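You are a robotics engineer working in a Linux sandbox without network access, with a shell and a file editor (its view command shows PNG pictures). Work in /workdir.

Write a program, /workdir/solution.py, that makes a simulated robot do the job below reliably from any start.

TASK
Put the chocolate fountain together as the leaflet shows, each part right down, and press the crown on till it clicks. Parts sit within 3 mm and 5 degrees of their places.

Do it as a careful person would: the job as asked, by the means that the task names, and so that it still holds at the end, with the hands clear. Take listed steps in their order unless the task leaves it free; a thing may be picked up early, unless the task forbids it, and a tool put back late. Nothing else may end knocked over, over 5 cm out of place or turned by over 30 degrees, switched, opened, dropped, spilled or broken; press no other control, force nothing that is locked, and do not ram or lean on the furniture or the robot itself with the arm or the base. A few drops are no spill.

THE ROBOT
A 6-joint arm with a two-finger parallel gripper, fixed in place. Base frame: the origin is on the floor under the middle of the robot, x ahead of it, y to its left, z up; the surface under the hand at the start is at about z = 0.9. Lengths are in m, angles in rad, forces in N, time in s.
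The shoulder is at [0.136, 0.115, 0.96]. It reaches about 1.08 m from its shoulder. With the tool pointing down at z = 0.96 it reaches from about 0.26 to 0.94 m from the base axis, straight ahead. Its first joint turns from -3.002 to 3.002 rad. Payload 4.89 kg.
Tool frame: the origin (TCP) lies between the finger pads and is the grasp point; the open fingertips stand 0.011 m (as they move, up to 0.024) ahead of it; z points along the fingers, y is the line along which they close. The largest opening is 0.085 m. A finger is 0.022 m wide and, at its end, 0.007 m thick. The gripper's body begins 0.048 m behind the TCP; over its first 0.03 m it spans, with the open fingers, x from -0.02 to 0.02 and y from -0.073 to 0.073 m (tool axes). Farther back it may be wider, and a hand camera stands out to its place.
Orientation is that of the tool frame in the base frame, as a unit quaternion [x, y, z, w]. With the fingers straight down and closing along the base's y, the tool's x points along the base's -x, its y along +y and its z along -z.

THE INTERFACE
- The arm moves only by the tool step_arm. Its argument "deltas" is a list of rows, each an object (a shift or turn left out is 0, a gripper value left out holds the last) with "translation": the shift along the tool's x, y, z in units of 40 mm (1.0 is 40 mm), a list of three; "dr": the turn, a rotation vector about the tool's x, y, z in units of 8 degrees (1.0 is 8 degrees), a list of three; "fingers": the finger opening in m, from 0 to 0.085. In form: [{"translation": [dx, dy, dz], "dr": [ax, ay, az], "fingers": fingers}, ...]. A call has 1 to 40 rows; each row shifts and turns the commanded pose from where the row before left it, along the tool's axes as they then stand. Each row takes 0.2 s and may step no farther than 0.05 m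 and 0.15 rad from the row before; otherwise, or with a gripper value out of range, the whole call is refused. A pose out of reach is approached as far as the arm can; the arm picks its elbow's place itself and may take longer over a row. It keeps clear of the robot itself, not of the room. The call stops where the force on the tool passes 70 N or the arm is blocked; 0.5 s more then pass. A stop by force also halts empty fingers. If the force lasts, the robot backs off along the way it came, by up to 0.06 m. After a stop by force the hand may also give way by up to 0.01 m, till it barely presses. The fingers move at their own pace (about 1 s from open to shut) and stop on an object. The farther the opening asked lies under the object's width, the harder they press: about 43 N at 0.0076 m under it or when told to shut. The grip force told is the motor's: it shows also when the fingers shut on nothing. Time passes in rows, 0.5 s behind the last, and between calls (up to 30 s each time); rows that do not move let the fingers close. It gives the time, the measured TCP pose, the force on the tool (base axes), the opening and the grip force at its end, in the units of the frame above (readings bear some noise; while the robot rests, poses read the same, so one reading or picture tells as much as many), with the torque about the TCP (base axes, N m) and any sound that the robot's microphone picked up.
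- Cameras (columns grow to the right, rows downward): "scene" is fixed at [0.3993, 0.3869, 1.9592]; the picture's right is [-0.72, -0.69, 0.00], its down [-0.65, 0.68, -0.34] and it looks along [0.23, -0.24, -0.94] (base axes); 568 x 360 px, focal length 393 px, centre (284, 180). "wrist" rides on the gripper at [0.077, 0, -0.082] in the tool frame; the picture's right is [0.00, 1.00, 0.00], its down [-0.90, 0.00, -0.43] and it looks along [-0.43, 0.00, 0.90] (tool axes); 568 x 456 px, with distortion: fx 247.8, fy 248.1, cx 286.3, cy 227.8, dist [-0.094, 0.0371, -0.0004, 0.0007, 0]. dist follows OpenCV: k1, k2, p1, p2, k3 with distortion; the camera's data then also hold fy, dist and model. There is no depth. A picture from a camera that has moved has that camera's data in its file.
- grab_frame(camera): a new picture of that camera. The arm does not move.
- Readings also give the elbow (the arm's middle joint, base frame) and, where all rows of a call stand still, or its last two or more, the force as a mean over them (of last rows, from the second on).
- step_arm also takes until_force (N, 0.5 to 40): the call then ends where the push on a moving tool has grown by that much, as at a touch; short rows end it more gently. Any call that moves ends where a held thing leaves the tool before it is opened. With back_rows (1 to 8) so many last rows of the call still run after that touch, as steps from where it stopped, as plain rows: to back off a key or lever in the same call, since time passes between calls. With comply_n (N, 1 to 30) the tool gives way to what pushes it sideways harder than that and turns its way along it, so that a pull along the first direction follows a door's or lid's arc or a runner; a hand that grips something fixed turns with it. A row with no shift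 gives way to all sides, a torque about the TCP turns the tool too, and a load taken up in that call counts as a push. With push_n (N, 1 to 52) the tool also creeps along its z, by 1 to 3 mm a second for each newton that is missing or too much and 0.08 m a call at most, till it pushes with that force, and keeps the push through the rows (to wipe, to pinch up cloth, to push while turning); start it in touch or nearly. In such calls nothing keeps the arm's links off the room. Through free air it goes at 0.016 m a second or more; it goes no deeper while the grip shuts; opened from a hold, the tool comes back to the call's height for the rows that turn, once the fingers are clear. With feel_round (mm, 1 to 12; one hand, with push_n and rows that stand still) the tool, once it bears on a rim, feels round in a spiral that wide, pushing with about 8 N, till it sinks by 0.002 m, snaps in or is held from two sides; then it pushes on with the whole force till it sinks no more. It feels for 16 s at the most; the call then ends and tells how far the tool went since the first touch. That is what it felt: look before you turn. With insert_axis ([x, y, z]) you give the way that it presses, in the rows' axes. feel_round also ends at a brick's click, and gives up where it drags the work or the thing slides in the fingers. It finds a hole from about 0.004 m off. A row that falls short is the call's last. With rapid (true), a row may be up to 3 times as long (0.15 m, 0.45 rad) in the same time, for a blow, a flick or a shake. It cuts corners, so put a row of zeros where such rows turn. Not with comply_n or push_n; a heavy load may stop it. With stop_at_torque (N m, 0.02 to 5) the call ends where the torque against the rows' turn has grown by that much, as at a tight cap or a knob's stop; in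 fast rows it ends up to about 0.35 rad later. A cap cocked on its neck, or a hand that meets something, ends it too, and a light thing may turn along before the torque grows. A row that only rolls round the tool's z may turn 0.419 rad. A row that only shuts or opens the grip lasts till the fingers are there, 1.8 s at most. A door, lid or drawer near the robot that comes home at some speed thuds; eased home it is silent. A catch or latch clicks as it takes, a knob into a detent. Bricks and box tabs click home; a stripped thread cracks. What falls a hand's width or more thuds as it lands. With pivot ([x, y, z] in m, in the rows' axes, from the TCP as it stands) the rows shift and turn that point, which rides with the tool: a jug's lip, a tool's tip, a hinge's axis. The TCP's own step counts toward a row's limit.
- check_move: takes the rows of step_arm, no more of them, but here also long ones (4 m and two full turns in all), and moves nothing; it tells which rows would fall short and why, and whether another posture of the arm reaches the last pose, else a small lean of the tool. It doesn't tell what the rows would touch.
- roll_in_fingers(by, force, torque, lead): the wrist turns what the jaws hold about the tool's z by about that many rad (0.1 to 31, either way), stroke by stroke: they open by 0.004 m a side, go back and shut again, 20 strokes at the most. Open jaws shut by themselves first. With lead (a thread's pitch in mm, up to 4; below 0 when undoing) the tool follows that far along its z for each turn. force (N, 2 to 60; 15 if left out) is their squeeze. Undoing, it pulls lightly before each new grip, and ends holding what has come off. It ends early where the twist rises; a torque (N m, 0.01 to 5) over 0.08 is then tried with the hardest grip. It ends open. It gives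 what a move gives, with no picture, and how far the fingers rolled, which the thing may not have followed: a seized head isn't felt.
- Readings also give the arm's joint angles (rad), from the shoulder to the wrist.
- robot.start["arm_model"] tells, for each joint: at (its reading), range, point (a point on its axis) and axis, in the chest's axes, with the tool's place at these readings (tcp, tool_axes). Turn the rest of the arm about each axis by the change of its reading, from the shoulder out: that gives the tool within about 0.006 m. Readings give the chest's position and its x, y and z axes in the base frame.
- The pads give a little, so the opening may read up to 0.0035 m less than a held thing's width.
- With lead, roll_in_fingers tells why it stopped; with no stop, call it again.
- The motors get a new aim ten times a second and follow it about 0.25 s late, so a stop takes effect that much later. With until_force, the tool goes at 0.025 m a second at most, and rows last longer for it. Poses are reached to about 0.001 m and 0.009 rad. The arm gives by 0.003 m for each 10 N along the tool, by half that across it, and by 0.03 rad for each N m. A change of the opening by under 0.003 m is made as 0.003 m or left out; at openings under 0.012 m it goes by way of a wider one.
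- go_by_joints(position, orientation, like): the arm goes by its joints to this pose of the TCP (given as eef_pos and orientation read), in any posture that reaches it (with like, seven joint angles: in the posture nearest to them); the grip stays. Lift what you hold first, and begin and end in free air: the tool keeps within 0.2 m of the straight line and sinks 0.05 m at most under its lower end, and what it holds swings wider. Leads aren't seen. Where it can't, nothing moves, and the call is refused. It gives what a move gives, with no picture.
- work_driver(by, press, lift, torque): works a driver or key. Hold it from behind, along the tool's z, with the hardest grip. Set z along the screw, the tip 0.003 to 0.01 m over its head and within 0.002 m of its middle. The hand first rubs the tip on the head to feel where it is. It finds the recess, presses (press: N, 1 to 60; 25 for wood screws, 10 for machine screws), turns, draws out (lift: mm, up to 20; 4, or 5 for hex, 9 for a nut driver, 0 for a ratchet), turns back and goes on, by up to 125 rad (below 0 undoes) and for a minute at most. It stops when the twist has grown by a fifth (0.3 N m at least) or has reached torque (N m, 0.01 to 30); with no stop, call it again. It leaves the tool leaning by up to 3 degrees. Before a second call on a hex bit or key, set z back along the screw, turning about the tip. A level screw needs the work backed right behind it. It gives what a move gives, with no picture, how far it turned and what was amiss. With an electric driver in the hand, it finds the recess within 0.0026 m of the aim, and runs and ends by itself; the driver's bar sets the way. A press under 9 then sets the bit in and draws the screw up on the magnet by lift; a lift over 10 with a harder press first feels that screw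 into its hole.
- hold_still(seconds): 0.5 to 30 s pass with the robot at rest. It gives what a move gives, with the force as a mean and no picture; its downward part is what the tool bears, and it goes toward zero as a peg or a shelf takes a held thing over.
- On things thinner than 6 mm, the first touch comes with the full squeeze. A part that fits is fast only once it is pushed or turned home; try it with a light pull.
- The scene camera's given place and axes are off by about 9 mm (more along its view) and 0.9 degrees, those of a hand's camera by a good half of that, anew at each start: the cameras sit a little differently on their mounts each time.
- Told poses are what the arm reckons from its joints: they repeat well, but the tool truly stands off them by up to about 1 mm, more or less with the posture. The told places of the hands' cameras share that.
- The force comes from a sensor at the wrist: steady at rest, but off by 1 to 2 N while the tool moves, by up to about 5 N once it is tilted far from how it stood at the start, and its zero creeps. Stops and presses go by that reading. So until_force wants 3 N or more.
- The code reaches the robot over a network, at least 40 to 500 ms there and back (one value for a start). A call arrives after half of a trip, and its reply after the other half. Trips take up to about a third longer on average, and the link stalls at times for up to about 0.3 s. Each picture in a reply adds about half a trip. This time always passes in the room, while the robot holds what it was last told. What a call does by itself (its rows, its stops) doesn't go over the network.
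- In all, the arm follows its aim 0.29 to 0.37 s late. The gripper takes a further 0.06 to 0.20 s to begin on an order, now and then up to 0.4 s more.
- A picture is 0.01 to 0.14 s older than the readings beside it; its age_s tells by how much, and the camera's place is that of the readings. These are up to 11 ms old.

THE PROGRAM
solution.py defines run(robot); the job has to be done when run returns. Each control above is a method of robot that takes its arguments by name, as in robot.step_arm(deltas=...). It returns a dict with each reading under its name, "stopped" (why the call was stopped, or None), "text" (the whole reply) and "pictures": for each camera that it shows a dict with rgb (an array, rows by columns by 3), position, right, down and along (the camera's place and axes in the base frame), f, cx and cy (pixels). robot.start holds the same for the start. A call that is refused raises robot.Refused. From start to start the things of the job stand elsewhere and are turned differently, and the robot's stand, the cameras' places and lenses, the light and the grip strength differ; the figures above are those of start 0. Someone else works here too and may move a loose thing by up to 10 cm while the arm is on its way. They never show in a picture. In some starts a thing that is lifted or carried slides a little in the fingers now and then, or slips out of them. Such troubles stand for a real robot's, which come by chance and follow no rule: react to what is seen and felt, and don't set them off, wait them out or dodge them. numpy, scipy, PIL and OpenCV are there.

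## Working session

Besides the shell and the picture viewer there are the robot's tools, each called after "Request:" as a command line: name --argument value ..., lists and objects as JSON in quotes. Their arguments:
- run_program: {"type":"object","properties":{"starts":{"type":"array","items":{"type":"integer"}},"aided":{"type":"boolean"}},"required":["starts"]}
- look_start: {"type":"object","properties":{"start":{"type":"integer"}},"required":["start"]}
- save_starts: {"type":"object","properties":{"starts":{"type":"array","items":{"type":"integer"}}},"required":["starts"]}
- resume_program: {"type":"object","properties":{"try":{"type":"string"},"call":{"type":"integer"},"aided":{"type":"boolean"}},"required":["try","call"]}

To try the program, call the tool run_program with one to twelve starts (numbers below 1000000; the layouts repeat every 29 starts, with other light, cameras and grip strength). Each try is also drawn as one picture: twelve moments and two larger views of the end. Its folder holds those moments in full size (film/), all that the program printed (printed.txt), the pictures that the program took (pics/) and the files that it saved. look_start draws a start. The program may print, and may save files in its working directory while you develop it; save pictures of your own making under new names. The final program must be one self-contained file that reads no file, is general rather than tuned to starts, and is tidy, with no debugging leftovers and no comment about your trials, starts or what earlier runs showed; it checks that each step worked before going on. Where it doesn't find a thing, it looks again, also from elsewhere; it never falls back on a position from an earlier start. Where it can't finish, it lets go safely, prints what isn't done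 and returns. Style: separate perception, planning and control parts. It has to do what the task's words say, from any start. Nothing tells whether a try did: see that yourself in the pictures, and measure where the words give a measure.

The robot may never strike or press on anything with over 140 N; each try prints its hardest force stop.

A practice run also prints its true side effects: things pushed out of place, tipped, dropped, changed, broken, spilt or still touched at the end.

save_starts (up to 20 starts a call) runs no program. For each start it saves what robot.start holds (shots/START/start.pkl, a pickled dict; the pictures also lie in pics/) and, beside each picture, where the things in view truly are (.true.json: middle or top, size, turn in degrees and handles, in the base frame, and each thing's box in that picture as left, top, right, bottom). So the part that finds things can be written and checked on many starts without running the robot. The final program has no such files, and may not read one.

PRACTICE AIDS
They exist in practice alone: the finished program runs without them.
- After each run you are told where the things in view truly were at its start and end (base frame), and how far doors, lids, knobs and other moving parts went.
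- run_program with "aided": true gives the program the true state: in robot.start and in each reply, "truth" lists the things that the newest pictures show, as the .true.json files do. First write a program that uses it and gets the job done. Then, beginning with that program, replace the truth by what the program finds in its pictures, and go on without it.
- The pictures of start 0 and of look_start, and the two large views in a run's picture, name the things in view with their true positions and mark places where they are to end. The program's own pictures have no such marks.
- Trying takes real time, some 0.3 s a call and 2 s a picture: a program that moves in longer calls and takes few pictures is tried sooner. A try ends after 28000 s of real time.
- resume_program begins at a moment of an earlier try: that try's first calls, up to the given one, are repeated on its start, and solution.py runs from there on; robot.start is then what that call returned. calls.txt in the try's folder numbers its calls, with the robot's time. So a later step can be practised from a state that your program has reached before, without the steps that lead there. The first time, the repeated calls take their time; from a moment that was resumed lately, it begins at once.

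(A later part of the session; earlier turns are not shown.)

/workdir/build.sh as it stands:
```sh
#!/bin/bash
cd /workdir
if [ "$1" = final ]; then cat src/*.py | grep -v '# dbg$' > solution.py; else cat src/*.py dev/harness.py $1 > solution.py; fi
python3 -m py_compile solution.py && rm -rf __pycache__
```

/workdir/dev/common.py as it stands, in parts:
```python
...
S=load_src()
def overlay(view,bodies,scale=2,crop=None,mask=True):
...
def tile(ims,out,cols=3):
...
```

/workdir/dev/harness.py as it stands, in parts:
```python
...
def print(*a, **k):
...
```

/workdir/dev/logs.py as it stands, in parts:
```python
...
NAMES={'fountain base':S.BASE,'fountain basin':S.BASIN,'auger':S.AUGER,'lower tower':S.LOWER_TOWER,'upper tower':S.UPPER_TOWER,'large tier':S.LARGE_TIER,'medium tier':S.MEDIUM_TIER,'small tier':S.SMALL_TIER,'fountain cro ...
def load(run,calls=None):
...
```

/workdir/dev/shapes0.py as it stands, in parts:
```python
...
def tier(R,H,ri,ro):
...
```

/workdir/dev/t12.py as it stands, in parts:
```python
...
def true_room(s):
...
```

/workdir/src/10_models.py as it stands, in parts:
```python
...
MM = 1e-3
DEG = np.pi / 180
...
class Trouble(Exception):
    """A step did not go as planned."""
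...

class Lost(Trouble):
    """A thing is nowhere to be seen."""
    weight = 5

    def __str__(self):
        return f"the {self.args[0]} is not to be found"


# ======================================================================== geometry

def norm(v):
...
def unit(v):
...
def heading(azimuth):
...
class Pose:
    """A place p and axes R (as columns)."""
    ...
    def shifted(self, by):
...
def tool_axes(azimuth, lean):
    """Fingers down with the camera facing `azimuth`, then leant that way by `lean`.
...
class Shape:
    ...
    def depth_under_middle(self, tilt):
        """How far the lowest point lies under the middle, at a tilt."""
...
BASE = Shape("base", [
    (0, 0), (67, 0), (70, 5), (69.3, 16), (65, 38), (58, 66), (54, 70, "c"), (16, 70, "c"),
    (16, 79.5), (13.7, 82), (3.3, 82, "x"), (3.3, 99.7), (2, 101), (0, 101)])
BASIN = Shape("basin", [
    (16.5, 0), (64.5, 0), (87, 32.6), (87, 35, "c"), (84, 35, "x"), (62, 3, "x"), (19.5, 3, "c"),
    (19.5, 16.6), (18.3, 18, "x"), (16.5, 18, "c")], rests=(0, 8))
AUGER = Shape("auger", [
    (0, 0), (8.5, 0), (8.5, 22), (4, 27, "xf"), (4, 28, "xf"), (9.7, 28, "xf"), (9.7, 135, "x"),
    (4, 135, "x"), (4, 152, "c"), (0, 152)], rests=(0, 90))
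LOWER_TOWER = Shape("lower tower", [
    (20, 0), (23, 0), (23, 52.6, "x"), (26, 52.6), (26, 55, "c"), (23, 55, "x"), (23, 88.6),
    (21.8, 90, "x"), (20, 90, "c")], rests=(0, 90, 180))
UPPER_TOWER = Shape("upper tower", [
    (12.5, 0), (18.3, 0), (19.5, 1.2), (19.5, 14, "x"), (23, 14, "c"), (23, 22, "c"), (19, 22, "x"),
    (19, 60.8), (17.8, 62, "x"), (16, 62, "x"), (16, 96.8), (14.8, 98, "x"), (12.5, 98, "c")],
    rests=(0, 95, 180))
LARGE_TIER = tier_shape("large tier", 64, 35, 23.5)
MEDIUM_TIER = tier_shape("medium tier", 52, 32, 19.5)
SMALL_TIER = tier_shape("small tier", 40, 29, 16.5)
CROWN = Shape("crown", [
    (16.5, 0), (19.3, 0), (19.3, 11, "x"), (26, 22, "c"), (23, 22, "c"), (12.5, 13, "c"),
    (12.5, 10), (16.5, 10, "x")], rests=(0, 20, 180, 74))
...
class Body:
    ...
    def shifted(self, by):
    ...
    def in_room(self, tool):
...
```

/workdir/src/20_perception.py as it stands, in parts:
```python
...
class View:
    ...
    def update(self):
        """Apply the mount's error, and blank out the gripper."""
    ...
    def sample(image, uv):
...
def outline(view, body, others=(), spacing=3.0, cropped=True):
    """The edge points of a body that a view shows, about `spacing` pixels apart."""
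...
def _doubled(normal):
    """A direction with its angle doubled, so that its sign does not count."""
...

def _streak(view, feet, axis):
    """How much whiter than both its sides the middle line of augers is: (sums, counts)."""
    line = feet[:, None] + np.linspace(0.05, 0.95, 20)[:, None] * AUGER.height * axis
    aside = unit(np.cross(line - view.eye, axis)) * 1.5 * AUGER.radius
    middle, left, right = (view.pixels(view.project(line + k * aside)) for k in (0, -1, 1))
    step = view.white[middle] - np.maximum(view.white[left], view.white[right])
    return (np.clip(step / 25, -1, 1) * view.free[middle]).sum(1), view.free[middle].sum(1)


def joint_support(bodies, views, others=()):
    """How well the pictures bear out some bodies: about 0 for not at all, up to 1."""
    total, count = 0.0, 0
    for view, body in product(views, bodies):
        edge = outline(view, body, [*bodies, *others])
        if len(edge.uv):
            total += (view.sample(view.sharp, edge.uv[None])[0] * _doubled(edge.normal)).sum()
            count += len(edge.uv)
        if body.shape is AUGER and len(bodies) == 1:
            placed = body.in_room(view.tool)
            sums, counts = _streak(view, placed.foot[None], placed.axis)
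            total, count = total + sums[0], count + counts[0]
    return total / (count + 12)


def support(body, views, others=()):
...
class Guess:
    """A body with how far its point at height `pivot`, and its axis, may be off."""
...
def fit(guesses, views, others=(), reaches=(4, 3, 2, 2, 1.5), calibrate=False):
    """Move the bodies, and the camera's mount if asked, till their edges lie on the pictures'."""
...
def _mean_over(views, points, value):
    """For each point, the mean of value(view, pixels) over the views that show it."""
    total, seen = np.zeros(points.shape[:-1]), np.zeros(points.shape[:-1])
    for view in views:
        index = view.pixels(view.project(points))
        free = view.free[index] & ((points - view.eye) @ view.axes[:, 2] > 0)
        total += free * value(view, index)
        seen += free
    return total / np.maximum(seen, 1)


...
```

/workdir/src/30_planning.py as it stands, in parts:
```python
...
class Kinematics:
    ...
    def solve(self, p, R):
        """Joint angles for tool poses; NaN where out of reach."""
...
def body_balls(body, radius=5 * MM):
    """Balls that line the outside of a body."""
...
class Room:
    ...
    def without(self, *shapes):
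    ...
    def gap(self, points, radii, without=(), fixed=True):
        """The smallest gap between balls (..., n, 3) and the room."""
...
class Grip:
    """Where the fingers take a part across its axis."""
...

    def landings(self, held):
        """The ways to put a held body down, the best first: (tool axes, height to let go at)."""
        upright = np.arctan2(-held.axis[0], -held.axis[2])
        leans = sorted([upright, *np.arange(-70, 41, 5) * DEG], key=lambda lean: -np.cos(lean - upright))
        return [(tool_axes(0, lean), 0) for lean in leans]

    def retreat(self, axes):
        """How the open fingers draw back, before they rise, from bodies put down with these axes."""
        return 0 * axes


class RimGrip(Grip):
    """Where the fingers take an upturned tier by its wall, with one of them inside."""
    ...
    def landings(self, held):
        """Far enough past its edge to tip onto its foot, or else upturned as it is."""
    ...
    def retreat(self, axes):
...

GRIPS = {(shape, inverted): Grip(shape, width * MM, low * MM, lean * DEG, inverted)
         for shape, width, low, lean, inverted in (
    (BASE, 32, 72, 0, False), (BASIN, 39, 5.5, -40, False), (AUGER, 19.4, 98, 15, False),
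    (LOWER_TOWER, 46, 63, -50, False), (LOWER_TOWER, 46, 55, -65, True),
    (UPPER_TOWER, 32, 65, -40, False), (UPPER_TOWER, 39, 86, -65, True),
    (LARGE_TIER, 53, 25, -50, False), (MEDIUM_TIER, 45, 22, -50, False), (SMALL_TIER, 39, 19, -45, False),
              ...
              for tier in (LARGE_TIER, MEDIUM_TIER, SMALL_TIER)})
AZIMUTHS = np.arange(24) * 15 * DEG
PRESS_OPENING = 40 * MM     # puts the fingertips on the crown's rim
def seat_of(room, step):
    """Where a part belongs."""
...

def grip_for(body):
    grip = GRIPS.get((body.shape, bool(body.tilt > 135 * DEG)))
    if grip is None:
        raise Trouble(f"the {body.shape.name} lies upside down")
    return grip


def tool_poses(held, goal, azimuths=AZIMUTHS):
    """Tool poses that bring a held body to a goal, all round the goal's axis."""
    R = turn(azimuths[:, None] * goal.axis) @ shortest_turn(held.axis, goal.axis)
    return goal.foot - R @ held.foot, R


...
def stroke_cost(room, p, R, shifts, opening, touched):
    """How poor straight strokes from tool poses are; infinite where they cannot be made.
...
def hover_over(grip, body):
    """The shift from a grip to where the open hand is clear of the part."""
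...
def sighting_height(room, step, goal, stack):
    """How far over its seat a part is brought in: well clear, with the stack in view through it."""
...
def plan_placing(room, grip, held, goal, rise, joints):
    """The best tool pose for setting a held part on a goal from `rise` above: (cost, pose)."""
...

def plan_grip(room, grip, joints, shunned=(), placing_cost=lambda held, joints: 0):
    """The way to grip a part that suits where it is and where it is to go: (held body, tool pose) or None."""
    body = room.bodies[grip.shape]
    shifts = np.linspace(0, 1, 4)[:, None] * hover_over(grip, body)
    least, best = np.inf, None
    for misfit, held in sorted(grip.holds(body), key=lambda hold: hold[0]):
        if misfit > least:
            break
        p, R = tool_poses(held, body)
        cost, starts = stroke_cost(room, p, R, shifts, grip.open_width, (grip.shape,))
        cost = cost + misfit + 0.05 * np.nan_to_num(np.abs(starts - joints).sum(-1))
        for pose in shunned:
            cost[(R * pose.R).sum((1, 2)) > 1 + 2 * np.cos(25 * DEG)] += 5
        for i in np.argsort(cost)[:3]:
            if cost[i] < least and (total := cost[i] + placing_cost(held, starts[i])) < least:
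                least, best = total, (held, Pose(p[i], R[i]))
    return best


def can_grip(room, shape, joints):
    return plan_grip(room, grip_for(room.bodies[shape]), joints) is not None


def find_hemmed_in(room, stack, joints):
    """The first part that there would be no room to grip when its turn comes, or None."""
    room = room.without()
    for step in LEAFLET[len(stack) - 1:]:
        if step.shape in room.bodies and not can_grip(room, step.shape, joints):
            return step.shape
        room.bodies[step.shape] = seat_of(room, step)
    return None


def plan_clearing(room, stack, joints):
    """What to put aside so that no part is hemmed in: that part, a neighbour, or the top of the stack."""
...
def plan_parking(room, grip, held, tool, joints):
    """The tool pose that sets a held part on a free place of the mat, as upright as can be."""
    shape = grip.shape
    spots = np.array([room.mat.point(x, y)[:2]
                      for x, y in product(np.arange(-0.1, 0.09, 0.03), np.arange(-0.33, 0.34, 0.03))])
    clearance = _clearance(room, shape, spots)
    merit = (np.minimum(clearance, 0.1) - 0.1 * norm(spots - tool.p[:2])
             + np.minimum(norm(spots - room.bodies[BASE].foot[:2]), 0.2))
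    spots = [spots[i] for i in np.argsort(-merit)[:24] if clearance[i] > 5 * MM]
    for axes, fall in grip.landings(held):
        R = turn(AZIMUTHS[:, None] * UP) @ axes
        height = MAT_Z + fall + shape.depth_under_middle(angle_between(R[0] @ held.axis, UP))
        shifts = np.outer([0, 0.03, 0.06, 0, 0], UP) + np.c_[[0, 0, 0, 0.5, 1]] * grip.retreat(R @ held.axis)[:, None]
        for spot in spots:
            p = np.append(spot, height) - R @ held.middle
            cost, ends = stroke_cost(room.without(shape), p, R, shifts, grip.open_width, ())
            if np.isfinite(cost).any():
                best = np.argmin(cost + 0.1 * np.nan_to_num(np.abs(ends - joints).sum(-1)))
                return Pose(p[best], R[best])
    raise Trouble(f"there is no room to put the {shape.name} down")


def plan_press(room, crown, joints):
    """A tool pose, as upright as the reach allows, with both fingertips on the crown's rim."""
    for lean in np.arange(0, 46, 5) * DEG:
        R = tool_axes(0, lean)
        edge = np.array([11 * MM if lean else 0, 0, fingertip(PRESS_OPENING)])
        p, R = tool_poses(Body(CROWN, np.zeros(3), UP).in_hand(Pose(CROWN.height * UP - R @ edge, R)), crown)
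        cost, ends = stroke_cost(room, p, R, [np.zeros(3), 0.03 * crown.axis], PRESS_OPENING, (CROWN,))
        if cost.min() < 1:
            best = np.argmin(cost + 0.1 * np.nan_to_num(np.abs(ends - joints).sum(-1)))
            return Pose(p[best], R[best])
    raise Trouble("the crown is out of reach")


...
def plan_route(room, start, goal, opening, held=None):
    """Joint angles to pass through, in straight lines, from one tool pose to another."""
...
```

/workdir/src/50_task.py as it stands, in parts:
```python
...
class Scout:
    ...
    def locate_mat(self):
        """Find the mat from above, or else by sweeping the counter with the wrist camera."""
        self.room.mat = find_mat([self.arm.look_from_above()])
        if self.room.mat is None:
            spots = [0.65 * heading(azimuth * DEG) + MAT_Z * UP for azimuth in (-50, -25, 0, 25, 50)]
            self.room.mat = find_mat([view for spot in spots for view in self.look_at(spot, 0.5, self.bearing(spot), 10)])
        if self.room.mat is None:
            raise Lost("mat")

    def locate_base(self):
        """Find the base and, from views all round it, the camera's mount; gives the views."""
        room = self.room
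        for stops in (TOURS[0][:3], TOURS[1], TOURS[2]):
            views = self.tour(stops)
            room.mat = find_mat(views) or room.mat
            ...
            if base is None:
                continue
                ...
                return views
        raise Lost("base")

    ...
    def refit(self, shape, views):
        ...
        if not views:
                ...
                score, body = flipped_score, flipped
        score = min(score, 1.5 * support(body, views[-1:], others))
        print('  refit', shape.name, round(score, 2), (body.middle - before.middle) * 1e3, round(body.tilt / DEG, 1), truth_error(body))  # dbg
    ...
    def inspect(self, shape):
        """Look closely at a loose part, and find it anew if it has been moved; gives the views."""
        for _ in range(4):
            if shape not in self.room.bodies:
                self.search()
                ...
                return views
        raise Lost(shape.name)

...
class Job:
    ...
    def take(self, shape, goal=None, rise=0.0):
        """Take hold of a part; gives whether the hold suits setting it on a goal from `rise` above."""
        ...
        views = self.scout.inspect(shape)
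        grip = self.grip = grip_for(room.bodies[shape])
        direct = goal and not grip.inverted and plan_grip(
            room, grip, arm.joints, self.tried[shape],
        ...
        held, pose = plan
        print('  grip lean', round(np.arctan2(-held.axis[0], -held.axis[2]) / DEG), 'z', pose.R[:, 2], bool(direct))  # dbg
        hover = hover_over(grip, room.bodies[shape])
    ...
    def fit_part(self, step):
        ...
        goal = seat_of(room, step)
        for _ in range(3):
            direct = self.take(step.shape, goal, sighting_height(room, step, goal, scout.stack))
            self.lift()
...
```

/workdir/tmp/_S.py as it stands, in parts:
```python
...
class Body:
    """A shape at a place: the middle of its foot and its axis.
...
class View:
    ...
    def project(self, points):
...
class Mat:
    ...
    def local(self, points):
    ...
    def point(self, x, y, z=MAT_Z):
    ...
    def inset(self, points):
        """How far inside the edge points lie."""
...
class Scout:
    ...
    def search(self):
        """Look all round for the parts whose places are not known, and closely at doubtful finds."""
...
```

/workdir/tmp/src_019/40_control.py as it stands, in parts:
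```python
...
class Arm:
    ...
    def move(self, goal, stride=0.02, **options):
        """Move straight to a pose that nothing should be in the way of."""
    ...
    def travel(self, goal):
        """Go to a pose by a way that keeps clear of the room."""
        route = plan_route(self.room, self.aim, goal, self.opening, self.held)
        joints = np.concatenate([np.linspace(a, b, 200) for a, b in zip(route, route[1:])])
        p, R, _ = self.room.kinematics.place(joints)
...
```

View /workdir/tmp/a.png

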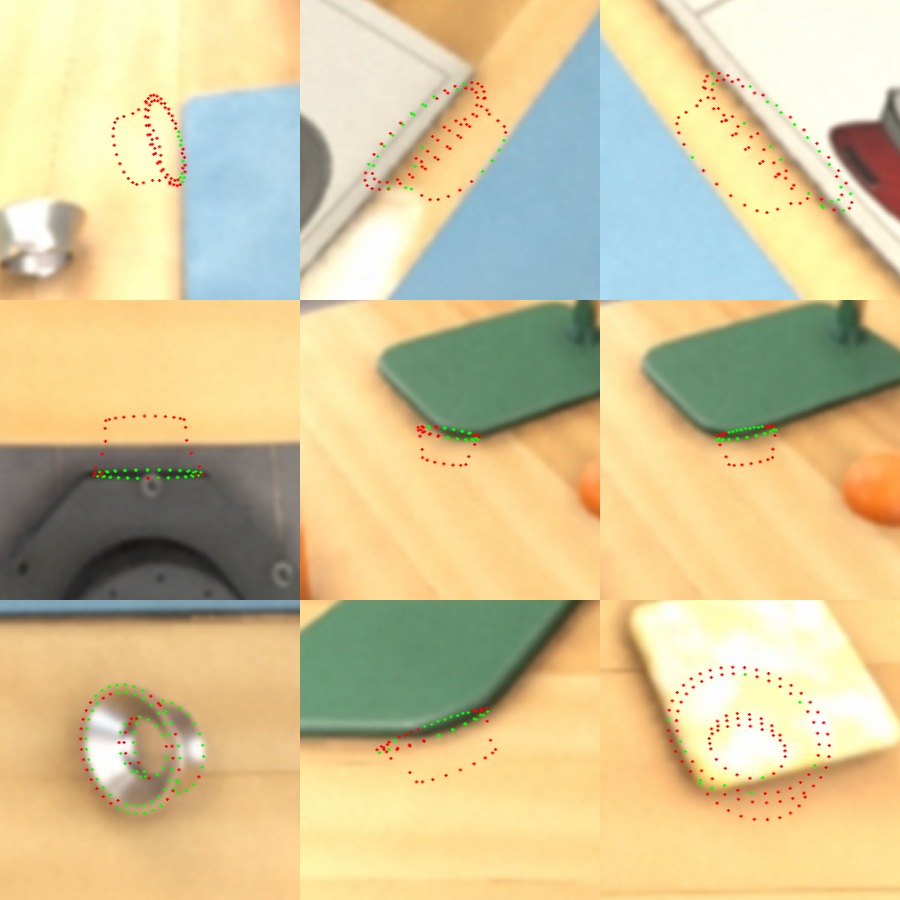

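```bash
cd /workdir; cp -r src tmp/src_022; python3 - <<'EOF'
p='src/20_perception.py'; s=open(p).read()
s=s.replace('''def _streak(view, feet, axis):''','''def _tally(edge, directions, free):
    """How well the picture's edge directions at an outline's points agree with it: (sums, counts).

    One straight edge is not enough: the points that run the rarer way have to agree as well.
    """
    normals = _doubled(edge.normal)
    agreement, counts = (directions * normals).sum(-1) * free, free.sum(-1)
    rare = normals @ normals.sum(0) < 0
    ceiling = 0.25 + (agreement[..., rare].sum(-1) + 1) / (free[..., rare].sum(-1) + 2)
    return np.minimum(agreement.sum(-1), ceiling * counts), counts


def _streak(view, feet, axis):''')
s=s.replace('''            total += (view.sample(view.sharp, edge.uv[None])[0] * _doubled(edge.normal)).sum()
            count += len(edge.uv)
''','''            sums, counts = _tally(edge, view.sample(view.sharp, edge.uv[None])[0], np.ones(len(edge.uv)))
            total, count = total + sums, count + counts
''')
s=s.replace('''    free = view.free[index]
    return ((view.broad[index] * _doubled(edge.normal)).sum(-1) * free).sum(1), free.sum(1)
''','''    return _tally(edge, view.broad[index], view.free[index])
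''')
open(p,'w').write(s)
EOF
cd dev; cat > t17.py <<'EOF'
from logs import *
import re,gc
def old(b,v,B):
    t=S._tally; S._tally=lambda e,d,f:(((d*S._doubled(e.normal)).sum(-1)*f).sum(-1),f.sum(-1))
    r=S.support(b,[v],B); S._tally=t; return r
res=[]
for run in ['021_start17','021_start2','014_start25','013_start14']:
    start,log,views,scene=load(run)
    m=re.search(r'mount \[(.*)\]',open(f'/workdir/runs/{run}/dbg.txt').read())
    views[0].mount.error=np.array(m.group(1).split(),float)/[1e3,1e3,1e3,57.3,57.3,57.3]
    for v in views: v.update()
    for v in views[1::2]:
        T=[t for t in v.truth or [] if t['name'] in NAMES and t['tilt']<2]
        B=[S.Body(NAMES[t['name']],np.array(t['centre'])-S.UP*NAMES[t['name']].height/2,S.UP) for t in T]
        for b in B:
            if len(S.outline(v,b,B).uv)<40: continue
            f,=S.fit([S.Guess(b,1e-3,.5*S.DEG)],[v],B,(2,1.5))
            res.append((b.shape.name,b.foot[2]>0.93,old(f,v,B),S.support(f,[v],B)))
    del views,log; gc.collect()
for k in sorted({r[:2] for r in res}):
    a=np.array([r[2:] for r in res if r[:2]==k]); d=a[:,0]-a[:,1]
    print(k,len(a),'old',np.percentile(a[:,0],[10,50]),'new',np.percentile(a[:,1],[10,50]),'loss',np.percentile(d,[50,90,100]))
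EOF
python3 t17.py; python3 t16.py
```

```text
('auger', np.False_) 2 old [0.57 0.66] new [0.57 0.66] loss [0. 0. 0.]
('auger', np.True_) 13 old [0.34 0.55] new [0.34 0.55] loss [0.   0.   0.02]
('base', np.False_) 45 old [0.56 0.72] new [0.56 0.72] loss [0.   0.   0.04]
('basin', np.False_) 21 old [0.66 0.83] new [0.66 0.83] loss [0.   0.   0.01]
('basin', np.True_) 94 old [0.66 0.81] new [0.62 0.81] loss [0.   0.   0.16]
('crown', np.False_) 53 old [0.57 0.64] new [0.57 0.64] loss [0. 0. 0.]
('crown', np.True_) 14 old [0.57 0.78] new [0.57 0.78] loss [0. 0. 0.]
('large tier', np.False_) 31 old [0.68 0.74] new [0.68 0.74] loss [0. 0. 0.]
('large tier', np.True_) 52 old [0.65 0.74] new [0.65 0.74] loss [0.   0.   0.07]
('lower tower', np.False_) 34 old [0.51 0.66] new [0.51 0.66] loss [0. 0. 0.]
('lower tower', np.True_) 19 old [0.56 0.66] new [0.56 0.66] loss [0. 0. 0.]
('medium tier', np.False_) 33 old [0.7  0.74] new [0.7  0.74] loss [0. 0. 0.]
('medium tier', np.True_) 26 old [0.57 0.67] new [0.57 0.67] loss [0. 0. 0.]
('small tier', np.False_) 80 old [0.6  0.69] new [0.6  0.69] loss [0. 0. 0.]
('small tier', np.True_) 19 old [0.61 0.68] new [0.61 0.68] loss [0. 0. 0.]
('upper tower', np.False_) 36 old [0.49 0.58] new [0.49 0.58] loss [0.   0.   0.01]
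('upper tower', np.True_) 32 old [0.48 0.66] new [0.48 0.66] loss [0. 0. 0.]
0.49 [0.56 0.43 0.92] 71 [0, 36, 79, 51, 0] [np.float64(0.47), np.float64(0.35), np.float64(0.51)]
0.25 [0.96 0.13 0.91] 5 [64, 72, 66, 0, 72] [np.float64(0.17), np.float64(0.32), np.float64(0.17), np.float64(0.22)]
0.25 [0.97 0.08 0.91] 12 [70, 68, 65, 0, 95] [np.float64(0.17), np.float64(0.28), np.float64(0.15), np.float64(0.28)]
0.39 [0.37 0.13 0.92] 75 [0, 0, 69, 0, 0] [np.float64(0.39)]
0.41 [0.37 0.09 0.92] 78 [0, 0, 68, 0, 0] [np.float64(0.41)]
0.33 [ 0.78 -0.42  0.92] 19 [79, 70, 52, 0, 0] [np.float64(0.3), np.float64(0.31), np.float64(0.29)]
0.54 [0.56 0.43 0.92] 71 [0, 0, 0, 0, 116, 89, 46, 0, 0, 60] [np.float64(0.58), np.float64(0.27), np.float64(0.52), np.float64(0.59)]
0.39 [ 0.74 -0.44  0.92] 28 [120, 0, 0, 0, 0, 0, 0, 82, 78, 0] [np.float64(0.28), np.float64(0.41), np.float64(0.41)]
0.42 [0.39 0.44 0.92] 67 [0, 0, 0, 0, 0, 23, 9, 0, 0, 26] [np.float64(0.35), np.float64(0.32), np.float64(0.27)]
```

```bash
cd /workdir; python3 - <<'EOF'
p='src/10_models.py'; s=open(p).read()
old=s[s.index('class Lost(Trouble):'):s.index('# ======================================================================== geometry')]
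s=s.replace(old,'''class DeadEnd(Trouble):
    """A trouble that a further try is unlikely to mend."""
    weight = 5


''')
open(p,'w').write(s)

p='src/30_planning.py'; s=open(p).read()
old=s[s.index('    def landings(self, held):\n        """The ways to put a held body down'):s.index('    def retreat(self, axes):\n        """How the open')]
s=s.replace(old,'''    def landings(self, held):
        """The ways to put a held body down, to stand or else to lie: (tool axes, height to let go at)."""
        upright = np.arctan2(-held.axis[0], -held.axis[2])
        steady = 0.7 * np.arctan2(self.shape.corners[1, 0], self.shape.height / 2)

        def misfit(lean):
            tilt = np.arccos(np.cos(lean - upright))
            return tilt if tilt < steady else steady + abs(tilt - 90 * DEG)
        return [(tool_axes(0, lean), 0) for lean in sorted([upright, *np.arange(-70, 41, 5) * DEG], key=misfit)]

''')
s=s.replace("(AUGER, 19.4, 98, 15, False),\n","\n    (AUGER, 19.4, 98, 15, False), (AUGER, 19.4, 80, -65, True),\n").replace("(BASIN, 39, 5.5, -40, False), \n","(BASIN, 39, 5.5, -40, False),\n")
old=s[s.index('def grip_for(body):'):s.index('def tool_poses(')]
s=s.replace(old,'''def grips_for(body):
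    """The grip for the end that a body stands on; one that lies can be taken from either end."""
    return [grip for grip in GRIPS if grip.shape is body.shape and (body.lies or grip.inverted == (body.axis[2] < 0))]


''')
old=s[s.index('GRIPS = {'):s.index('AZIMUTHS = ')]
s=s.replace(old,'''GRIPS = [Grip(shape, width * MM, low * MM, lean * DEG, inverted) for shape, width, low, lean, inverted in (
    (BASE, 32, 72, 0, False), (BASIN, 39, 5.5, -40, False),
    (AUGER, 19.4, 98, 15, False), (AUGER, 19.4, 80, -65, True),
    (LOWER_TOWER, 46, 63, -50, False), (LOWER_TOWER, 46, 55, -65, True),
    (UPPER_TOWER, 32, 65, -40, False), (UPPER_TOWER, 39, 86, -65, True),
    (LARGE_TIER, 53, 25, -50, False), (MEDIUM_TIER, 45, 22, -50, False), (SMALL_TIER, 39, 19, -45, False),
    (CROWN, 52, 6, -35, False), (CROWN, 38.6, 12.5, -65, True))]
GRIPS += [RimGrip(tier, 5 * MM, tier.height - 12 * MM, 60 * DEG, True) for tier in (LARGE_TIER, MEDIUM_TIER, SMALL_TIER)]
''')
old=s[s.index('def plan_grip('):s.index('def find_hemmed_in(')]
s=s.replace(old,'''def plan_grip(room, shape, joints, shunned=(), goal=None, rise=0.0):
    """The best way to grip a part, if need be one that can set it on a goal from `rise` above.

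    Gives (grip, held body, tool pose), or None.
    """
    body = room.bodies[shape]
    holds = [(misfit + 8 * grip.inverted, grip, held) for grip in grips_for(body)
             if not (goal and grip.inverted) for misfit, held in grip.holds(body)]
    least, best = np.inf, None
    for misfit, grip, held in sorted(holds, key=lambda hold: hold[0]):
        if misfit > least:
            break
        p, R = tool_poses(held, body)
        shifts = np.linspace(0, 1, 4)[:, None] * hover_over(grip, body)
        cost, starts = stroke_cost(room, p, R, shifts, grip.open_width, (shape,))
        cost = cost + misfit + 0.05 * np.nan_to_num(np.abs(starts - joints).sum(-1))
        for pose in shunned:
            cost[(R * pose.R).sum((1, 2)) > 1 + 2 * np.cos(25 * DEG)] += 5
        for i in np.argsort(cost)[:3]:
            if cost[i] < least and goal:
                cost[i] += plan_placing(room, grip, held, goal, rise, starts[i])[0]
            if cost[i] < least:
                least, best = cost[i], (grip, held, Pose(p[i], R[i]))
    return best


''')
s=s.replace("not can_grip(room, step.shape, joints)","not plan_grip(room, step.shape, joints)").replace("can_grip(","plan_grip(")
s=s.replace('''    merit = (np.minimum(clearance, 0.1) - 0.1 * norm(spots - tool.p[:2])
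             + np.minimum(norm(spots - room.bodies[BASE].foot[:2]), 0.2))
''','''    merit = (np.minimum(clearance, 0.1) - 0.1 * norm(spots - tool.p[:2])
             + np.minimum(norm(spots - room.bodies[BASE].foot[:2]), 0.2)
             - 0.5 * np.maximum(norm(spots - room.kinematics.shoulder[:2]), 0.65))
''')
s=s.replace('raise Trouble(f"there is no room to put the','raise DeadEnd(f"there is no room to put the').replace('raise Trouble("the crown is out of reach")','raise DeadEnd("the crown is out of reach")')
open(p,'w').write(s)

p='src/40_control.py'; s=open(p).read()
s=s.replace('''        route = plan_route(self.room, self.aim, goal, self.opening, self.held)
''','''        if np.isnan(self.joints).any():     # the arm is stretched out
            self.aim = self.tool
            self.move(self.aim.shifted(30 * MM * unit((self.room.kinematics.shoulder - self.aim.p) * [1, 1, 0])))
        route = plan_route(self.room, self.aim, goal, self.opening, self.held)
''')
open(p,'w').write(s)

p='src/50_task.py'; s=open(p).read()
s=s.replace('raise Lost("mat")','raise DeadEnd("the mat is not to be found")').replace('raise Lost("base")','raise DeadEnd("the base is not to be found")').replace('raise Lost(shape.name)','raise DeadEnd(f"the {shape.name} is not to be found")')
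old=s[s.index('        grip = self.grip = grip_for('):s.index("        print('  grip lean'")]
s=s.replace(old,'''        direct = goal and plan_grip(room, shape, arm.joints, self.tried[shape], goal, rise)
        plan = direct or plan_grip(room, shape, arm.joints, self.tried[shape])
        if plan is None:
            raise DeadEnd(f"there is no way to grip the {shape.name}")
        grip, held, pose = plan
        self.grip = grip
''')
s=s.replace("min(score, 1.5 * support(body, views[-1:], others))","min(score, 1.8 * support(body, views[-1:], others))")
s=s.replace('''        for _ in range(3):
            direct = self.take(''','''        for _ in range(4):
            direct = self.take(''')
open(p,'w').write(s)
EOF
grep -n "grip_for\|can_grip\|Lost\|GRIPS" src/*.py; python3 - <<'EOF'
import sys; sys.path.insert(0,'/workdir/dev')
from common import *
for sh in S.SHAPES: print(sh.name, sh.corners[1,0]*1e3, round(0.7*np.arctan2(sh.corners[1,0],sh.height/2)/S.DEG))
EOF
cat > dev/t18.py <<'EOF'
from t12 import *
rng=np.random.default_rng(0)
for sh,tilt in ((S.UPPER_TOWER,95),(S.LOWER_TOWER,90),(S.AUGER,90),(S.CROWN,72)):
    res=[]
    for k in range(40):
        st,room=true_room(k%29)
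        j=room.kinematics.solve(np.array(st['eef_pos']),Rotation.from_quat(st['orientation']).as_matrix())
        stack=[S.BASE]
        for step in S.LEAFLET:
            if step.shape is sh: break
            room.bodies[step.shape]=S.seat_of(room,step); stack.append(step.shape)
        room.bodies.pop(sh,None)
        while True:
            x,y=rng.uniform(-0.3,0.14),rng.uniform(-0.42,0.42)
            c=room.mat.point(x,y); ax=np.sin(tilt*S.DEG)*S.heading(rng.uniform(0,7))+np.cos(tilt*S.DEG)*S.UP
            c[2]=(S.MAT_Z if room.mat.inset(c)>0 else S.COUNTER_Z)+sh.depth_under_middle(tilt*S.DEG)
            b=S.Body(sh,c-ax*sh.height/2,ax); balls=S.body_balls(b)
            if room.gap(balls[:,:3],balls[:,3],fixed=False)>0 and room.mat.local(balls[:,:3])[:,0].max()<0.17: break
        room.bodies[sh]=b; goal=S.seat_of(room,step); t=time.time()
        r='direct' if S.plan_grip(room,sh,j,(),goal,S.sighting_height(room,step,goal,stack)) else None
        if not r:
            plan=S.plan_grip(room,sh,j)
            if plan:
                g,held,pose=plan
                try: p=S.plan_parking(room.without(sh),g,held,pose,j); r=f'{"inv" if g.inverted else "up"}->{held.in_room(p).tilt/S.DEG:.0f}'
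                except S.Trouble: r='nopark'
            else:
                r=f'NONE(x{x:.2f} y{y:.2f} reach{S.norm(c[:2]-room.kinematics.shoulder[:2]):.2f} base{S.norm(c[:2]-room.bodies[S.BASE].foot[:2]):.2f} clear:{getattr(S.plan_clearing(room,stack,j),"name",None)})'
        res.append(r)
    print(sh.name,res.count('direct'),[r for r in res if r!='direct'])
EOF
cd dev; time python3 t18.py
```

```text
src/30_planning.py:245:GRIPS = [Grip(shape, width * MM, low * MM, lean * DEG, inverted) for shape, width, low, lean, inverted in (
src/30_planning.py:252:GRIPS += [RimGrip(tier, 5 * MM, tier.height - 12 * MM, 60 * DEG, True) for tier in (LARGE_TIER, MEDIUM_TIER, SMALL_TIER)]
src/30_planning.py:264:    return [grip for grip in GRIPS if grip.shape is body.shape and (body.lies or grip.inverted == (body.axis[2] < 0))]
base 67.0 37
basin 64.5 52
large tier 64.0 52
medium tier 52.00000000000001 51
small tier 40.0 49
lower tower 23.0 19
upper tower 18.3 14
crown 19.3 42
auger 8.5 4
upper tower 25 ['inv->90', 'inv->90', 'inv->90', 'inv->90', 'inv->90', 'inv->90', 'inv->90', 'inv->90', 'inv->90', 'inv->90', 'NONE(x0.12 y-0.11 reach0.78 base0.12 clear:large tier)', 'inv->90', 'inv->90', 'inv->90', 'inv->90']
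lower tower 27 ['inv->90', 'inv->90', 'inv->90', 'inv->90', 'NONE(x0.08 y-0.02 reach0.86 base0.18 clear:auger)', 'inv->90', 'inv->90', 'inv->90', 'inv->90', 'NONE(x0.13 y0.00 reach0.87 base0.12 clear:auger)', 'inv->90', 'NONE(x-0.11 y0.07 reach0.61 base0.11 clear:auger)', 'inv->90']
auger 23 ['NONE(x-0.13 y0.41 reach0.82 base0.44 clear:None)', 'inv->90', 'NONE(x0.06 y0.07 reach0.78 base0.12 clear:None)', 'NONE(x0.02 y-0.35 reach0.82 base0.41 clear:large tier)', 'inv->90', 'inv->90', 'NONE(x-0.22 y0.07 reach0.53 base0.12 clear:basin)', 'NONE(x0.02 y0.40 reach0.94 base0.46 clear:None)', 'inv->90', 'inv->90', 'NONE(x-0.14 y0.06 reach0.58 base0.10 clear:basin)', 'inv->90', 'inv->90', 'inv->90', 'NONE(x-0.13 y0.06 reach0.66 base0.10 clear:basin)', 'inv->90', 'NONE(x0.09 y0.37 reach1.01 base0.32 clear:None)']
crown 37 ['NONE(x-0.00 y0.06 reach0.80 base0.12 clear:small tier)', 'NONE(x0.03 y-0.01 reach0.62 base0.10 clear:small tier)', 'NONE(x0.05 y-0.04 reach0.74 base0.11 clear:small tier)']
real	2m52.106s
user	2m51.527s
sys	0m0.703s
```

```bash
cd /workdir; sed -i 's/^_DROPS = .*/_DROPS = {AUGER: 1, LOWER_TOWER: 1, UPPER_TOWER: 1, CROWN: 1}/' dev/x_drop.py; ./build.sh dev/x_drop.py; grep -c "" solution.py
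```

```text
2033
```

Request:
run_program --starts '[7,22,13,4]' --aided true

```text
start 7: the program ran to its end; ended at 1117 s after 514 calls; force stops 0; side effects: none; picture: runs/023_start7/film.png
truly, at the start (base frame, m): fountain base middle [0.677, 0.33, 0.958], turned -110.0 degrees; fountain basin middle [0.802, 0.629, 0.925], turned -91.0 degrees; auger middle [0.821, 0.209, 0.984], turned -91.0 degrees; lower tower middle [0.752, 0.489, 0.953], turned -168.0 degrees; upper tower middle [0.647, 0.601, 0.957], turned -91.0 degrees; large tier middle [0.819, 0.074, 0.925], turned -91.0 degrees; medium tier middle [0.651, 0.135, 0.924], turned -86.0 degrees; small tier middle [0.655, 0.501, 0.922], turned -91.0 degrees; fountain crown middle [0.611, 0.698, 0.919], turned -156.0 degrees
truly, at the end (base frame, m): fountain base middle [0.677, 0.33, 0.958], turned -110.0 degrees; fountain basin middle [0.676, 0.33, 0.995], turned -91.0 degrees; auger middle [0.677, 0.33, 1.066], turned -62.0 degrees; upper tower middle [0.676, 0.329, 1.106], turned -54.0 degrees; large tier middle [0.676, 0.329, 1.031], turned -61.0 degrees; medium tier middle [0.676, 0.329, 1.076], turned -86.0 degrees; small tier middle [0.675, 0.329, 1.117], turned -106.0 degrees; fountain crown middle [0.676, 0.329, 1.156], turned -169.0 degrees
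truly, parts that move: salad spinner lid turns from 0 (shut) to 100 (open) degrees: -0 at the start, -0 to -0 on the way, -0 at the end; salad spinner crank turns from 0 (shut) to 360 (open) degrees: 0 at the start, 0 to 0 on the way, 0 at the end; spinner basket turns from 0 (shut) to 360 (open) degrees: 0 at the start, 0 to 0 on the way, 0 at the end
Trouble: the basin has been moved. @23
[call 77 heard: thud]
Trouble: TEST DROP auger. @77
[call 133 heard: thud]
Trouble: TEST DROP lower tower. @133
Trouble: there is no clear way for the arm. @161
Trouble: there is no clear way for the arm. @164
[call 246 heard: thud]
Trouble: TEST DROP upper tower. @246
gone: upper tower
gone: upper tower
[call 453 heard: thud]
Trouble: TEST DROP crown. @453
The fountain is put together and its crown has clicked.

start 22: the program ran to its end; ended at 633 s after 313 calls; force stops 0; side effects: none; picture: runs/023_start22/film.png
truly, at the start (base frame, m): fountain base middle [0.69, 0.316, 0.958], turned 91.0 degrees; fountain basin middle [0.81, 0.54, 0.925], turned -90.0 degrees; auger middle [0.835, 0.12, 0.984], turned -90.0 degrees; lower tower middle [0.763, 0.112, 0.953], turned -120.0 degrees; upper tower middle [0.858, 0.384, 0.957], turned 36.0 degrees; large tier middle [0.835, -0.015, 0.925], turned -90.0 degrees; medium tier middle [0.626, -0.013, 0.924], turned -68.0 degrees; small tier middle [0.885, 0.293, 0.922], turned 6.0 degrees; fountain crown middle [0.612, 0.542, 0.919], turned 156.0 degrees
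truly, at the end (base frame, m): fountain base middle [0.69, 0.316, 0.958], turned 91.0 degrees; fountain basin middle [0.69, 0.316, 0.995], turned -105.0 degrees; auger middle [0.863, 0.127, 0.918], turned 61.0 degrees; lower tower middle [0.763, 0.112, 0.953], turned -120.0 degrees; upper tower middle [0.858, 0.384, 0.957], turned 36.0 degrees; large tier middle [0.835, -0.015, 0.925], turned -90.0 degrees; medium tier middle [0.626, -0.013, 0.924], turned -67.0 degrees; small tier middle [0.885, 0.293, 0.922], turned 6.0 degrees; fountain crown middle [0.612, 0.542, 0.919], turned 156.0 degrees
truly, parts that move: salad spinner lid turns from 0 (shut) to 100 (open) degrees: -0 at the start, -0 to -0 on the way, -0 at the end; salad spinner crank turns from 0 (shut) to 360 (open) degrees: 0 at the start, 0 to 0 on the way, 0 at the end; spinner basket turns from 0 (shut) to 360 (open) degrees: 0 at the start, 0 to 0 on the way, 0 at the end
[call 58 heard: thud]
Trouble: TEST DROP auger. @58
Trouble: the hand met something on its way to the auger. @85
Trouble: the hand met something on its way to the auger. @101
Trouble: the hand met something on its way to the auger. @118
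Trouble: the hand met something on its way to the auger. @135
Trouble: the hand met something on its way to the auger. @154
Trouble: the hand met something on its way to the auger. @171
Trouble: the hand met something on its way to the auger. @189
Trouble: the hand met something on its way to the auger. @206
Trouble: the hand met something on its way to the auger. @224
Trouble: the hand met something on its way to the auger. @240
Trouble: the hand met something on its way to the auger. @256
Trouble: the hand met something on its way to the auger. @272
Trouble: the hand met something on its way to the auger. @289
Trouble: the hand met something on its way to the auger. @308
Giving up: the hand met something on its way to the auger.
Not done: set on the auger, set on the lower tower, set on the large t

start 13: the program ran to its end; ended at 900 s after 436 calls; force stops 0; side effects: none; picture: runs/023_start13/film.png
truly, at the start (base frame, m): fountain base middle [0.698, 0.114, 0.958], turned 168.0 degrees; fountain basin middle [0.865, 0.484, 0.925], turned -90.0 degrees; auger middle [0.86, 0.01, 0.984], turned -90.0 degrees; lower tower middle [0.869, 0.086, 0.953], turned 35.0 degrees; upper tower middle [0.73, 0.28, 0.957], turned 156.0 degrees; large tier middle [0.864, -0.135, 0.925], turned 11.0 degrees; medium tier middle [0.691, -0.209, 0.924], turned 158.0 degrees; small tier middle [0.904, 0.274, 0.922], turned 106.0 degrees; fountain crown middle [0.687, 0.562, 0.916], turned 133.0 degrees
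truly, at the end (base frame, m): fountain base middle [0.698, 0.114, 0.958], turned 168.0 degrees; fountain basin middle [0.697, 0.114, 0.995], turned -120.0 degrees; auger middle [0.698, 0.114, 1.066], turned -86.0 degrees; upper tower middle [0.697, 0.114, 1.106], turned 126.0 degrees; large tier middle [0.698, 0.114, 1.031], turned 27.0 degrees; medium tier middle [0.697, 0.114, 1.076], turned -153.0 degrees; small tier middle [0.696, 0.114, 1.117], turned 106.0 degrees; fountain crown middle [0.697, 0.114, 1.156], turned 70.0 degrees
truly, parts that move: salad spinner lid turns from 0 (shut) to 100 (open) degrees: -0 at the start, -0 to -0 on the way, -0 at the end; spinner basket turns from 0 (shut) to 360 (open) degrees: 0 at the start, 0 to 0 on the way, 0 at the end; salad spinner crank turns from 0 (shut) to 360 (open) degrees: 0 at the start, 0 to 0 on the way, 0 at the end
[call 57 heard: thud]
Trouble: TEST DROP auger. @57
[call 114 heard: thud]
Trouble: TEST DROP lower tower. @114
[call 199 heard: thud]
Trouble: TEST DROP upper tower. @199
[call 253 heard: thud]
Trouble: stopped in row 6: the held thing left the tool; the commanded @253
[call 340 heard: thud]
Trouble: TEST DROP crown. @340
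gone: crown
The fountain is put together and its crown has clicked.

start 4: the program ran to its end; ended at 1048 s after 462 calls; force stops 0; side effects: none; picture: runs/023_start4/film.png
truly, at the start (base frame, m): fountain base middle [0.713, 0.249, 0.958], turned -90.0 degrees; fountain basin middle [0.731, 0.628, 0.925], turned -64.0 degrees; auger middle [0.829, 0.1, 0.984], turned -90.0 degrees; lower tower middle [0.648, 0.129, 0.953], turned 31.0 degrees; upper tower middle [0.629, 0.469, 0.957], turned 170.0 degrees; large tier middle [0.838, -0.064, 0.925], turned 90.0 degrees; medium tier middle [0.68, -0.067, 0.924], turned 136.0 degrees; small tier middle [0.657, 0.389, 0.922], turned -90.0 degrees; fountain crown middle [0.847, 0.381, 0.919], turned 178.0 degrees
truly, at the end (base frame, m): fountain base middle [0.713, 0.249, 0.958], turned -90.0 degrees; fountain basin middle [0.713, 0.249, 0.995], turned -94.0 degrees; upper tower middle [0.713, 0.249, 1.106], turned 142.0 degrees; large tier middle [0.712, 0.249, 1.031], turned 111.0 degrees; medium tier middle [0.713, 0.249, 1.076], turned 106.0 degrees; small tier middle [0.712, 0.249, 1.117], turned -105.0 degrees; fountain crown middle [0.713, 0.249, 1.156], turned 118.0 degrees
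truly, parts that move: salad spinner lid turns from 0 (shut) to 100 (open) degrees: -0 at the start, -0 to -0 on the way, -0 at the end; salad spinner crank turns from 0 (shut) to 360 (open) degrees: 0 at the start, 0 to 0 on the way, 0 at the end; spinner basket turns from 0 (shut) to 360 (open) degrees: 0 at the start, 0 to 0 on the way, 0 at the end
[call 55 heard: thud]
Trouble: TEST DROP auger. @55
[call 122 heard: thud]
Trouble: TEST DROP lower tower. @122
Trouble: the large tier has been moved. @176
[call 230 heard: thud]
Trouble: TEST DROP upper tower. @230
Trouble: there is no clear way for the arm. @259
Trouble: there is no clear way for the arm. @262
[call 367 heard: thud]
Trouble: TEST DROP crown. @367
gone: crown
The fountain is put together and its crown has clicked.
```

```bash
cd /workdir; echo == 22; grep -v -E "seen |flipped|  lower " runs/023_start22/dbg.txt | sed -n '/TEST DROP auger/,$p' | head -26 | cut -c1-140; echo == 7; grep -v -E "seen |flipped|  lower " runs/023_start7/dbg.txt | sed -n '/TEST DROP lower/,/ large tier$/p' | head -34 | cut -c1-140; echo == 4; grep -v -E "seen |flipped|  lower " runs/023_start4/dbg.txt | sed -n '/TEST DROP upper/,/ medium tier$/p' | head -34 | cut -c1-140
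```

```text
== 22
Trouble: TEST DROP auger.
  stack 0.89 [-0.01 -0.15] TRUTH [ 1.73 -2.58  0.81] 0.1/0
  seating 0.09 [-5.11 44.41 38.01] 31.5 TRUTH [-175.51  191.14  175.13] 31.5/90 #5 @66
 search ['auger']
     detect auger True 0.28
     detect auger False 0.7
 auger
  refit auger 0.84 [-4.24  2.79  1.13] 90.5 TRUTH [ 0.08 -1.88  0.06] 90.5/90
  grip lean 105 z [ 0.15 -0.24 -0.96] False
  refit auger 0.87 [-0.02 -0.44  1.02] 90.3 TRUTH [ 0.06 -2.32  1.08] 90.3/90
Trouble: the hand met something on its way to the auger.
  stack 0.89 [-0.01 -0.01] TRUTH [ 1.72 -2.59  0.81] 0.1/0
 auger
  refit auger 0.85 [ 0.29  0.29 -0.97] 90.3 TRUTH [ 0.35 -2.03  0.11] 90.3/90
  grip lean 105 z [ 0.15 -0.25 -0.96] False
  refit auger 0.88 [-0.17 -0.23  0.45] 90.1 TRUTH [ 0.18 -2.26  0.57] 90.1/90
Trouble: the hand met something on its way to the auger.
  stack 0.89 [-0.14 -0.06] TRUTH [ 1.58 -2.65  0.81] 0.1/0
 auger
  refit auger 0.85 [ 0.01  0.2  -0.4 ] 90.5 TRUTH [ 0.19 -2.06  0.17] 90.5/90
  grip lean -105 z [ 0.25 -0.06 -0.97] False
  refit auger 0.89 [-0.41  0.14  0.22] 90.1 TRUTH [-0.22 -1.92  0.38] 90.1/90
Trouble: the hand met something on its way to the auger.
  stack 0.89 [ 0.23 -0.03] TRUTH [ 1.81 -2.67  0.81] 0.1/0
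 auger
  refit auger 0.85 [ 0.68 -0.15 -0.38] 90.8 TRUTH [ 0.45 -2.07  0.01] 90.8/90
== 7
Trouble: TEST DROP lower tower.
  stack 0.84 [-0.06 -0.31] TRUTH [0.29 0.59 0.41] 0.0/0
  seating 0.16 [-12.89  -3.59  47.04] 21.8 TRUTH [-60.54 -87.29 116.66] 21.7/0 #12 @140
 search ['lower tower']
     detect lower tower True 0.64
 lower tower
  refit lower tower 0.72 [0.65 0.44 1.59] 0.0 TRUTH [ 0.84  0.57 -0.05] 0.0/0
  grip lean 5 z [-0.04 -0.08 -1.  ] False
  refit lower tower 0.73 [-0.27 -0.43 -0.02] 0.0 TRUTH [ 0.57  0.14 -0.06] 0.0/0
  at grip [-0.21  0.37  0.38] [-0.5 -0.6  0.5]
  closed 45.1 [-0.61  0.05  0.69]
  held [-0.48  0.17  0.23] 0.5 0.7 0.74  open 45.1 TRUTH [ 0.66  0.25 -0.17] 0.2/0 #13 @161
  park [0.71 0.03 0.99] tilt 0 z [-0.07 -0.04 -1.  ]
Trouble: there is no clear way for the arm.
  held [-0.54  0.35  0.47] 0.4 0.68 0.75  open 45.1 TRUTH [-0.14  0.75 -0.17] 0.2/0 #14 @164
  park [0.71 0.03 0.99] tilt 0 z [-0.07 -0.04 -1.  ]
Trouble: there is no clear way for the arm.
  held [-0.59  0.04  0.6 ] 0.5 0.61 0.63  open 45.1 TRUTH [ 0.56  0.15 -0.27] 0.2/0 #15 @167
  park [0.71 0.03 0.99] tilt 0 z [-0.07 -0.04 -1.  ]
  held [-0.73  0.12  0.39] 0.3 0.79 0.82  open 45.1 TRUTH [ 1.06  0.1  -0.37] 0.1/0 #16 @170
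  stack 0.85 [ 0.07 -0.05] TRUTH [0.36 0.54 0.41] 0.0/0
 lower tower
  refit lower tower 0.72 [-0.69  0.56  0.23] 0.0 TRUTH [ 0.69  0.58 -0.04] 0.0/0
  grip lean -50 z [ 0.54 -0.54 -0.64] True
  refit lower tower 0.8 [-0.43  0.08 -0.08] 0.0 TRUTH [ 0.25  0.66 -0.12] 0.0/0
  at grip [ 0.03 -0.06  0.84] [-0.3  0.4  1.3]
  closed 46.1 [-0.53  0.58  1.29]
  held [-0.23  0.3   1.05] 0.3 0.8 0.8  open 46.1 TRUTH [-0.53  0.78 -0.02] 0.2/0 #17 @190
  place cost 0.08 z [ 0.74 -0.2  -0.64]
  held [0.35 0.28 1.14] 0.2 0.69 0.81  open 46.1 TRUTH [ 0.11 -0.06 -0.76] 0.4/0 #18 @192
  stack 0.17 [ 0.11 -0.28] TRUTH [0.47 0.26 0.41] 0.0/0
  held [-0.64 -0.26  0.17] 0.4 0.69 0.65  open 46.1 TRUTH [ 0.18 -0.25 -0.01] 0.3/0 #19 @195
  stack 0.72 [-0.77 -0.18] TRUTH [-0.41  0.36  0.41] 0.0/0
  height -0.4 tilt 0.4
== 4
Trouble: TEST DROP upper tower.
  stack 0.83 [0.12 0.05] TRUTH [1.11 1.17 0.33] 0.1/0
  seating 0.21 [ 13.66 -12.54  86.79] 22.7 TRUTH [  30.15 -265.53  260.93] 22.8/96 #22 @237
 search ['upper tower']
     detect upper tower True 0.24
     detect upper tower False 0.58
 upper tower
  refit upper tower 0.69 [-0.52  0.01  0.71] 95.3 TRUTH [-0.23  0.56  0.63] 95.3/96
  grip lean 75 z [ 0.32 -0.41 -0.85] True
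  refit upper tower 0.72 [-0.03  0.17 -0.59] 95.2 TRUTH [-0.25  0.73  0.04] 95.2/96
  at grip [ 0.53 -0.42 -0.2 ] [-0.4  0.1  0.6]
  closed 31.3 [-0.15 -0.07  0.68]
  held [-0.19  0.22  0.64] 0.3 0.73 0.74  open 31.3 TRUTH [-0.06  0.36  0.22] 95.2/95 #23 @259
  place cost 0.49 z [ 0.93 -0.25 -0.26]
Trouble: there is no clear way for the arm.
  held [0.34 0.23 0.59] 0.3 0.63 0.78  open 31.3 TRUTH [0.24 0.56 0.02] 95.2/95 #24 @262
  park [0.65 0.06 0.99] tilt 0 z [ 0.68  0.68 -0.26]
Trouble: there is no clear way for the arm.
  held [0.22 0.2  0.26] 0.3 0.71 0.77  open 31.3 TRUTH [0.04 1.36 0.42] 95.2/95 #25 @265
  park [0.65 0.06 0.99] tilt 0 z [ 0.68  0.68 -0.26]
  held [ 0.71 -0.02  0.64] 0.7 0.38 0.67 SLID open 31.3 TRUTH [-0.55  0.25  0.59] 0.9/0 #26 @268
  stack 0.84 [ 0.03 -0.12] TRUTH [1.13 1.05 0.33] 0.1/0
 upper tower
  refit upper tower 0.76 [ 1.24  0.39 -0.36] 0.0 TRUTH [ 0.04  0.25 -0.05] 0.0/0
  grip lean -45 z [-0.18  0.68 -0.71] True
  refit upper tower 0.8 [ 0.41 -0.25 -0.08] 0.0 TRUTH [ 0.46  0.01 -0.13] 0.0/0
  at grip [-0.5  -0.02  0.74] [ 1.9 -0.1 -1. ]
  closed 31.3 [ 1.91  0.02 -0.92]
  held [-0.94  0.34  0.19] 0.3 0.65 0.72  open 31.3 TRUTH [ 0.01  0.3  -0.33] 0.1/0 #27 @287
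  place cost 0.13 z [-0.18  0.68 -0.71]
  held [-0.63  0.16  0.26] 0.5 0.6 0.66  open 31.3 TRUTH [-0.45  0.59 -0.58] 0.7/0 #28 @289
  stack 0.65 [1.77 0.25] TRUTH [2.9  1.3  0.33] 0.1/0
  held [-0.13  0.15  0.29] 0.7 0.72 0.73  open 31.3 TRUTH [ 0.7   0.04 -0.82] 0.4/0 #29 @292
  stack 0.84 [-1.53 -0.73] TRUTH [1.37 0.57 0.33] 0.1/0
```

```bash
cd /workdir/dev; cat > t19.py <<'EOF'
from logs import *
start,log,views,scene=load('023_start22',range(76,104))
print([v.call for v in views])
for i in range(80,87):
    n,kw,o=log[i-1]
    if n!='grab_frame': print(i,np.array(o['eef_pos'])*1e3,o['opening'],o['contact_force'],(o['stopped'] or '')[:60])
ims=[]
for v in views[:4]:
    x,y=np.int32(np.clip(v.project(np.array([[0.85,0.125,0.915]]))[0],150,[418,306]))
    ims.append(overlay(v,[],2,(x-150,y-150,x+150,y+150),False))
tile(ims,'/workdir/tmp/a.png',2)
EOF
python3 t19.py
```

```text
[76, 78, 80, 83, 90, 92, 94, 96, 99]
81 [ 870.7  139.4 1056.7] 0.0356 [-0.1, 0.2, 1.1] 
82 [846.4 137.3 992.8] 0.0356 [0.0, 0.0, 0.8] 
84 [845.7 136.5 988.3] 0.0356 [0.0, -0.6, 0.6] 
85 [845.9 136.7 945.9] 0.0356 [0.1, 0.6, 1.4] stopped in row 3: the force on the tool changed by as much a
86 [845.9 136.6 946. ] 0.0356 [0.1, 0.4, 0.9] 
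```

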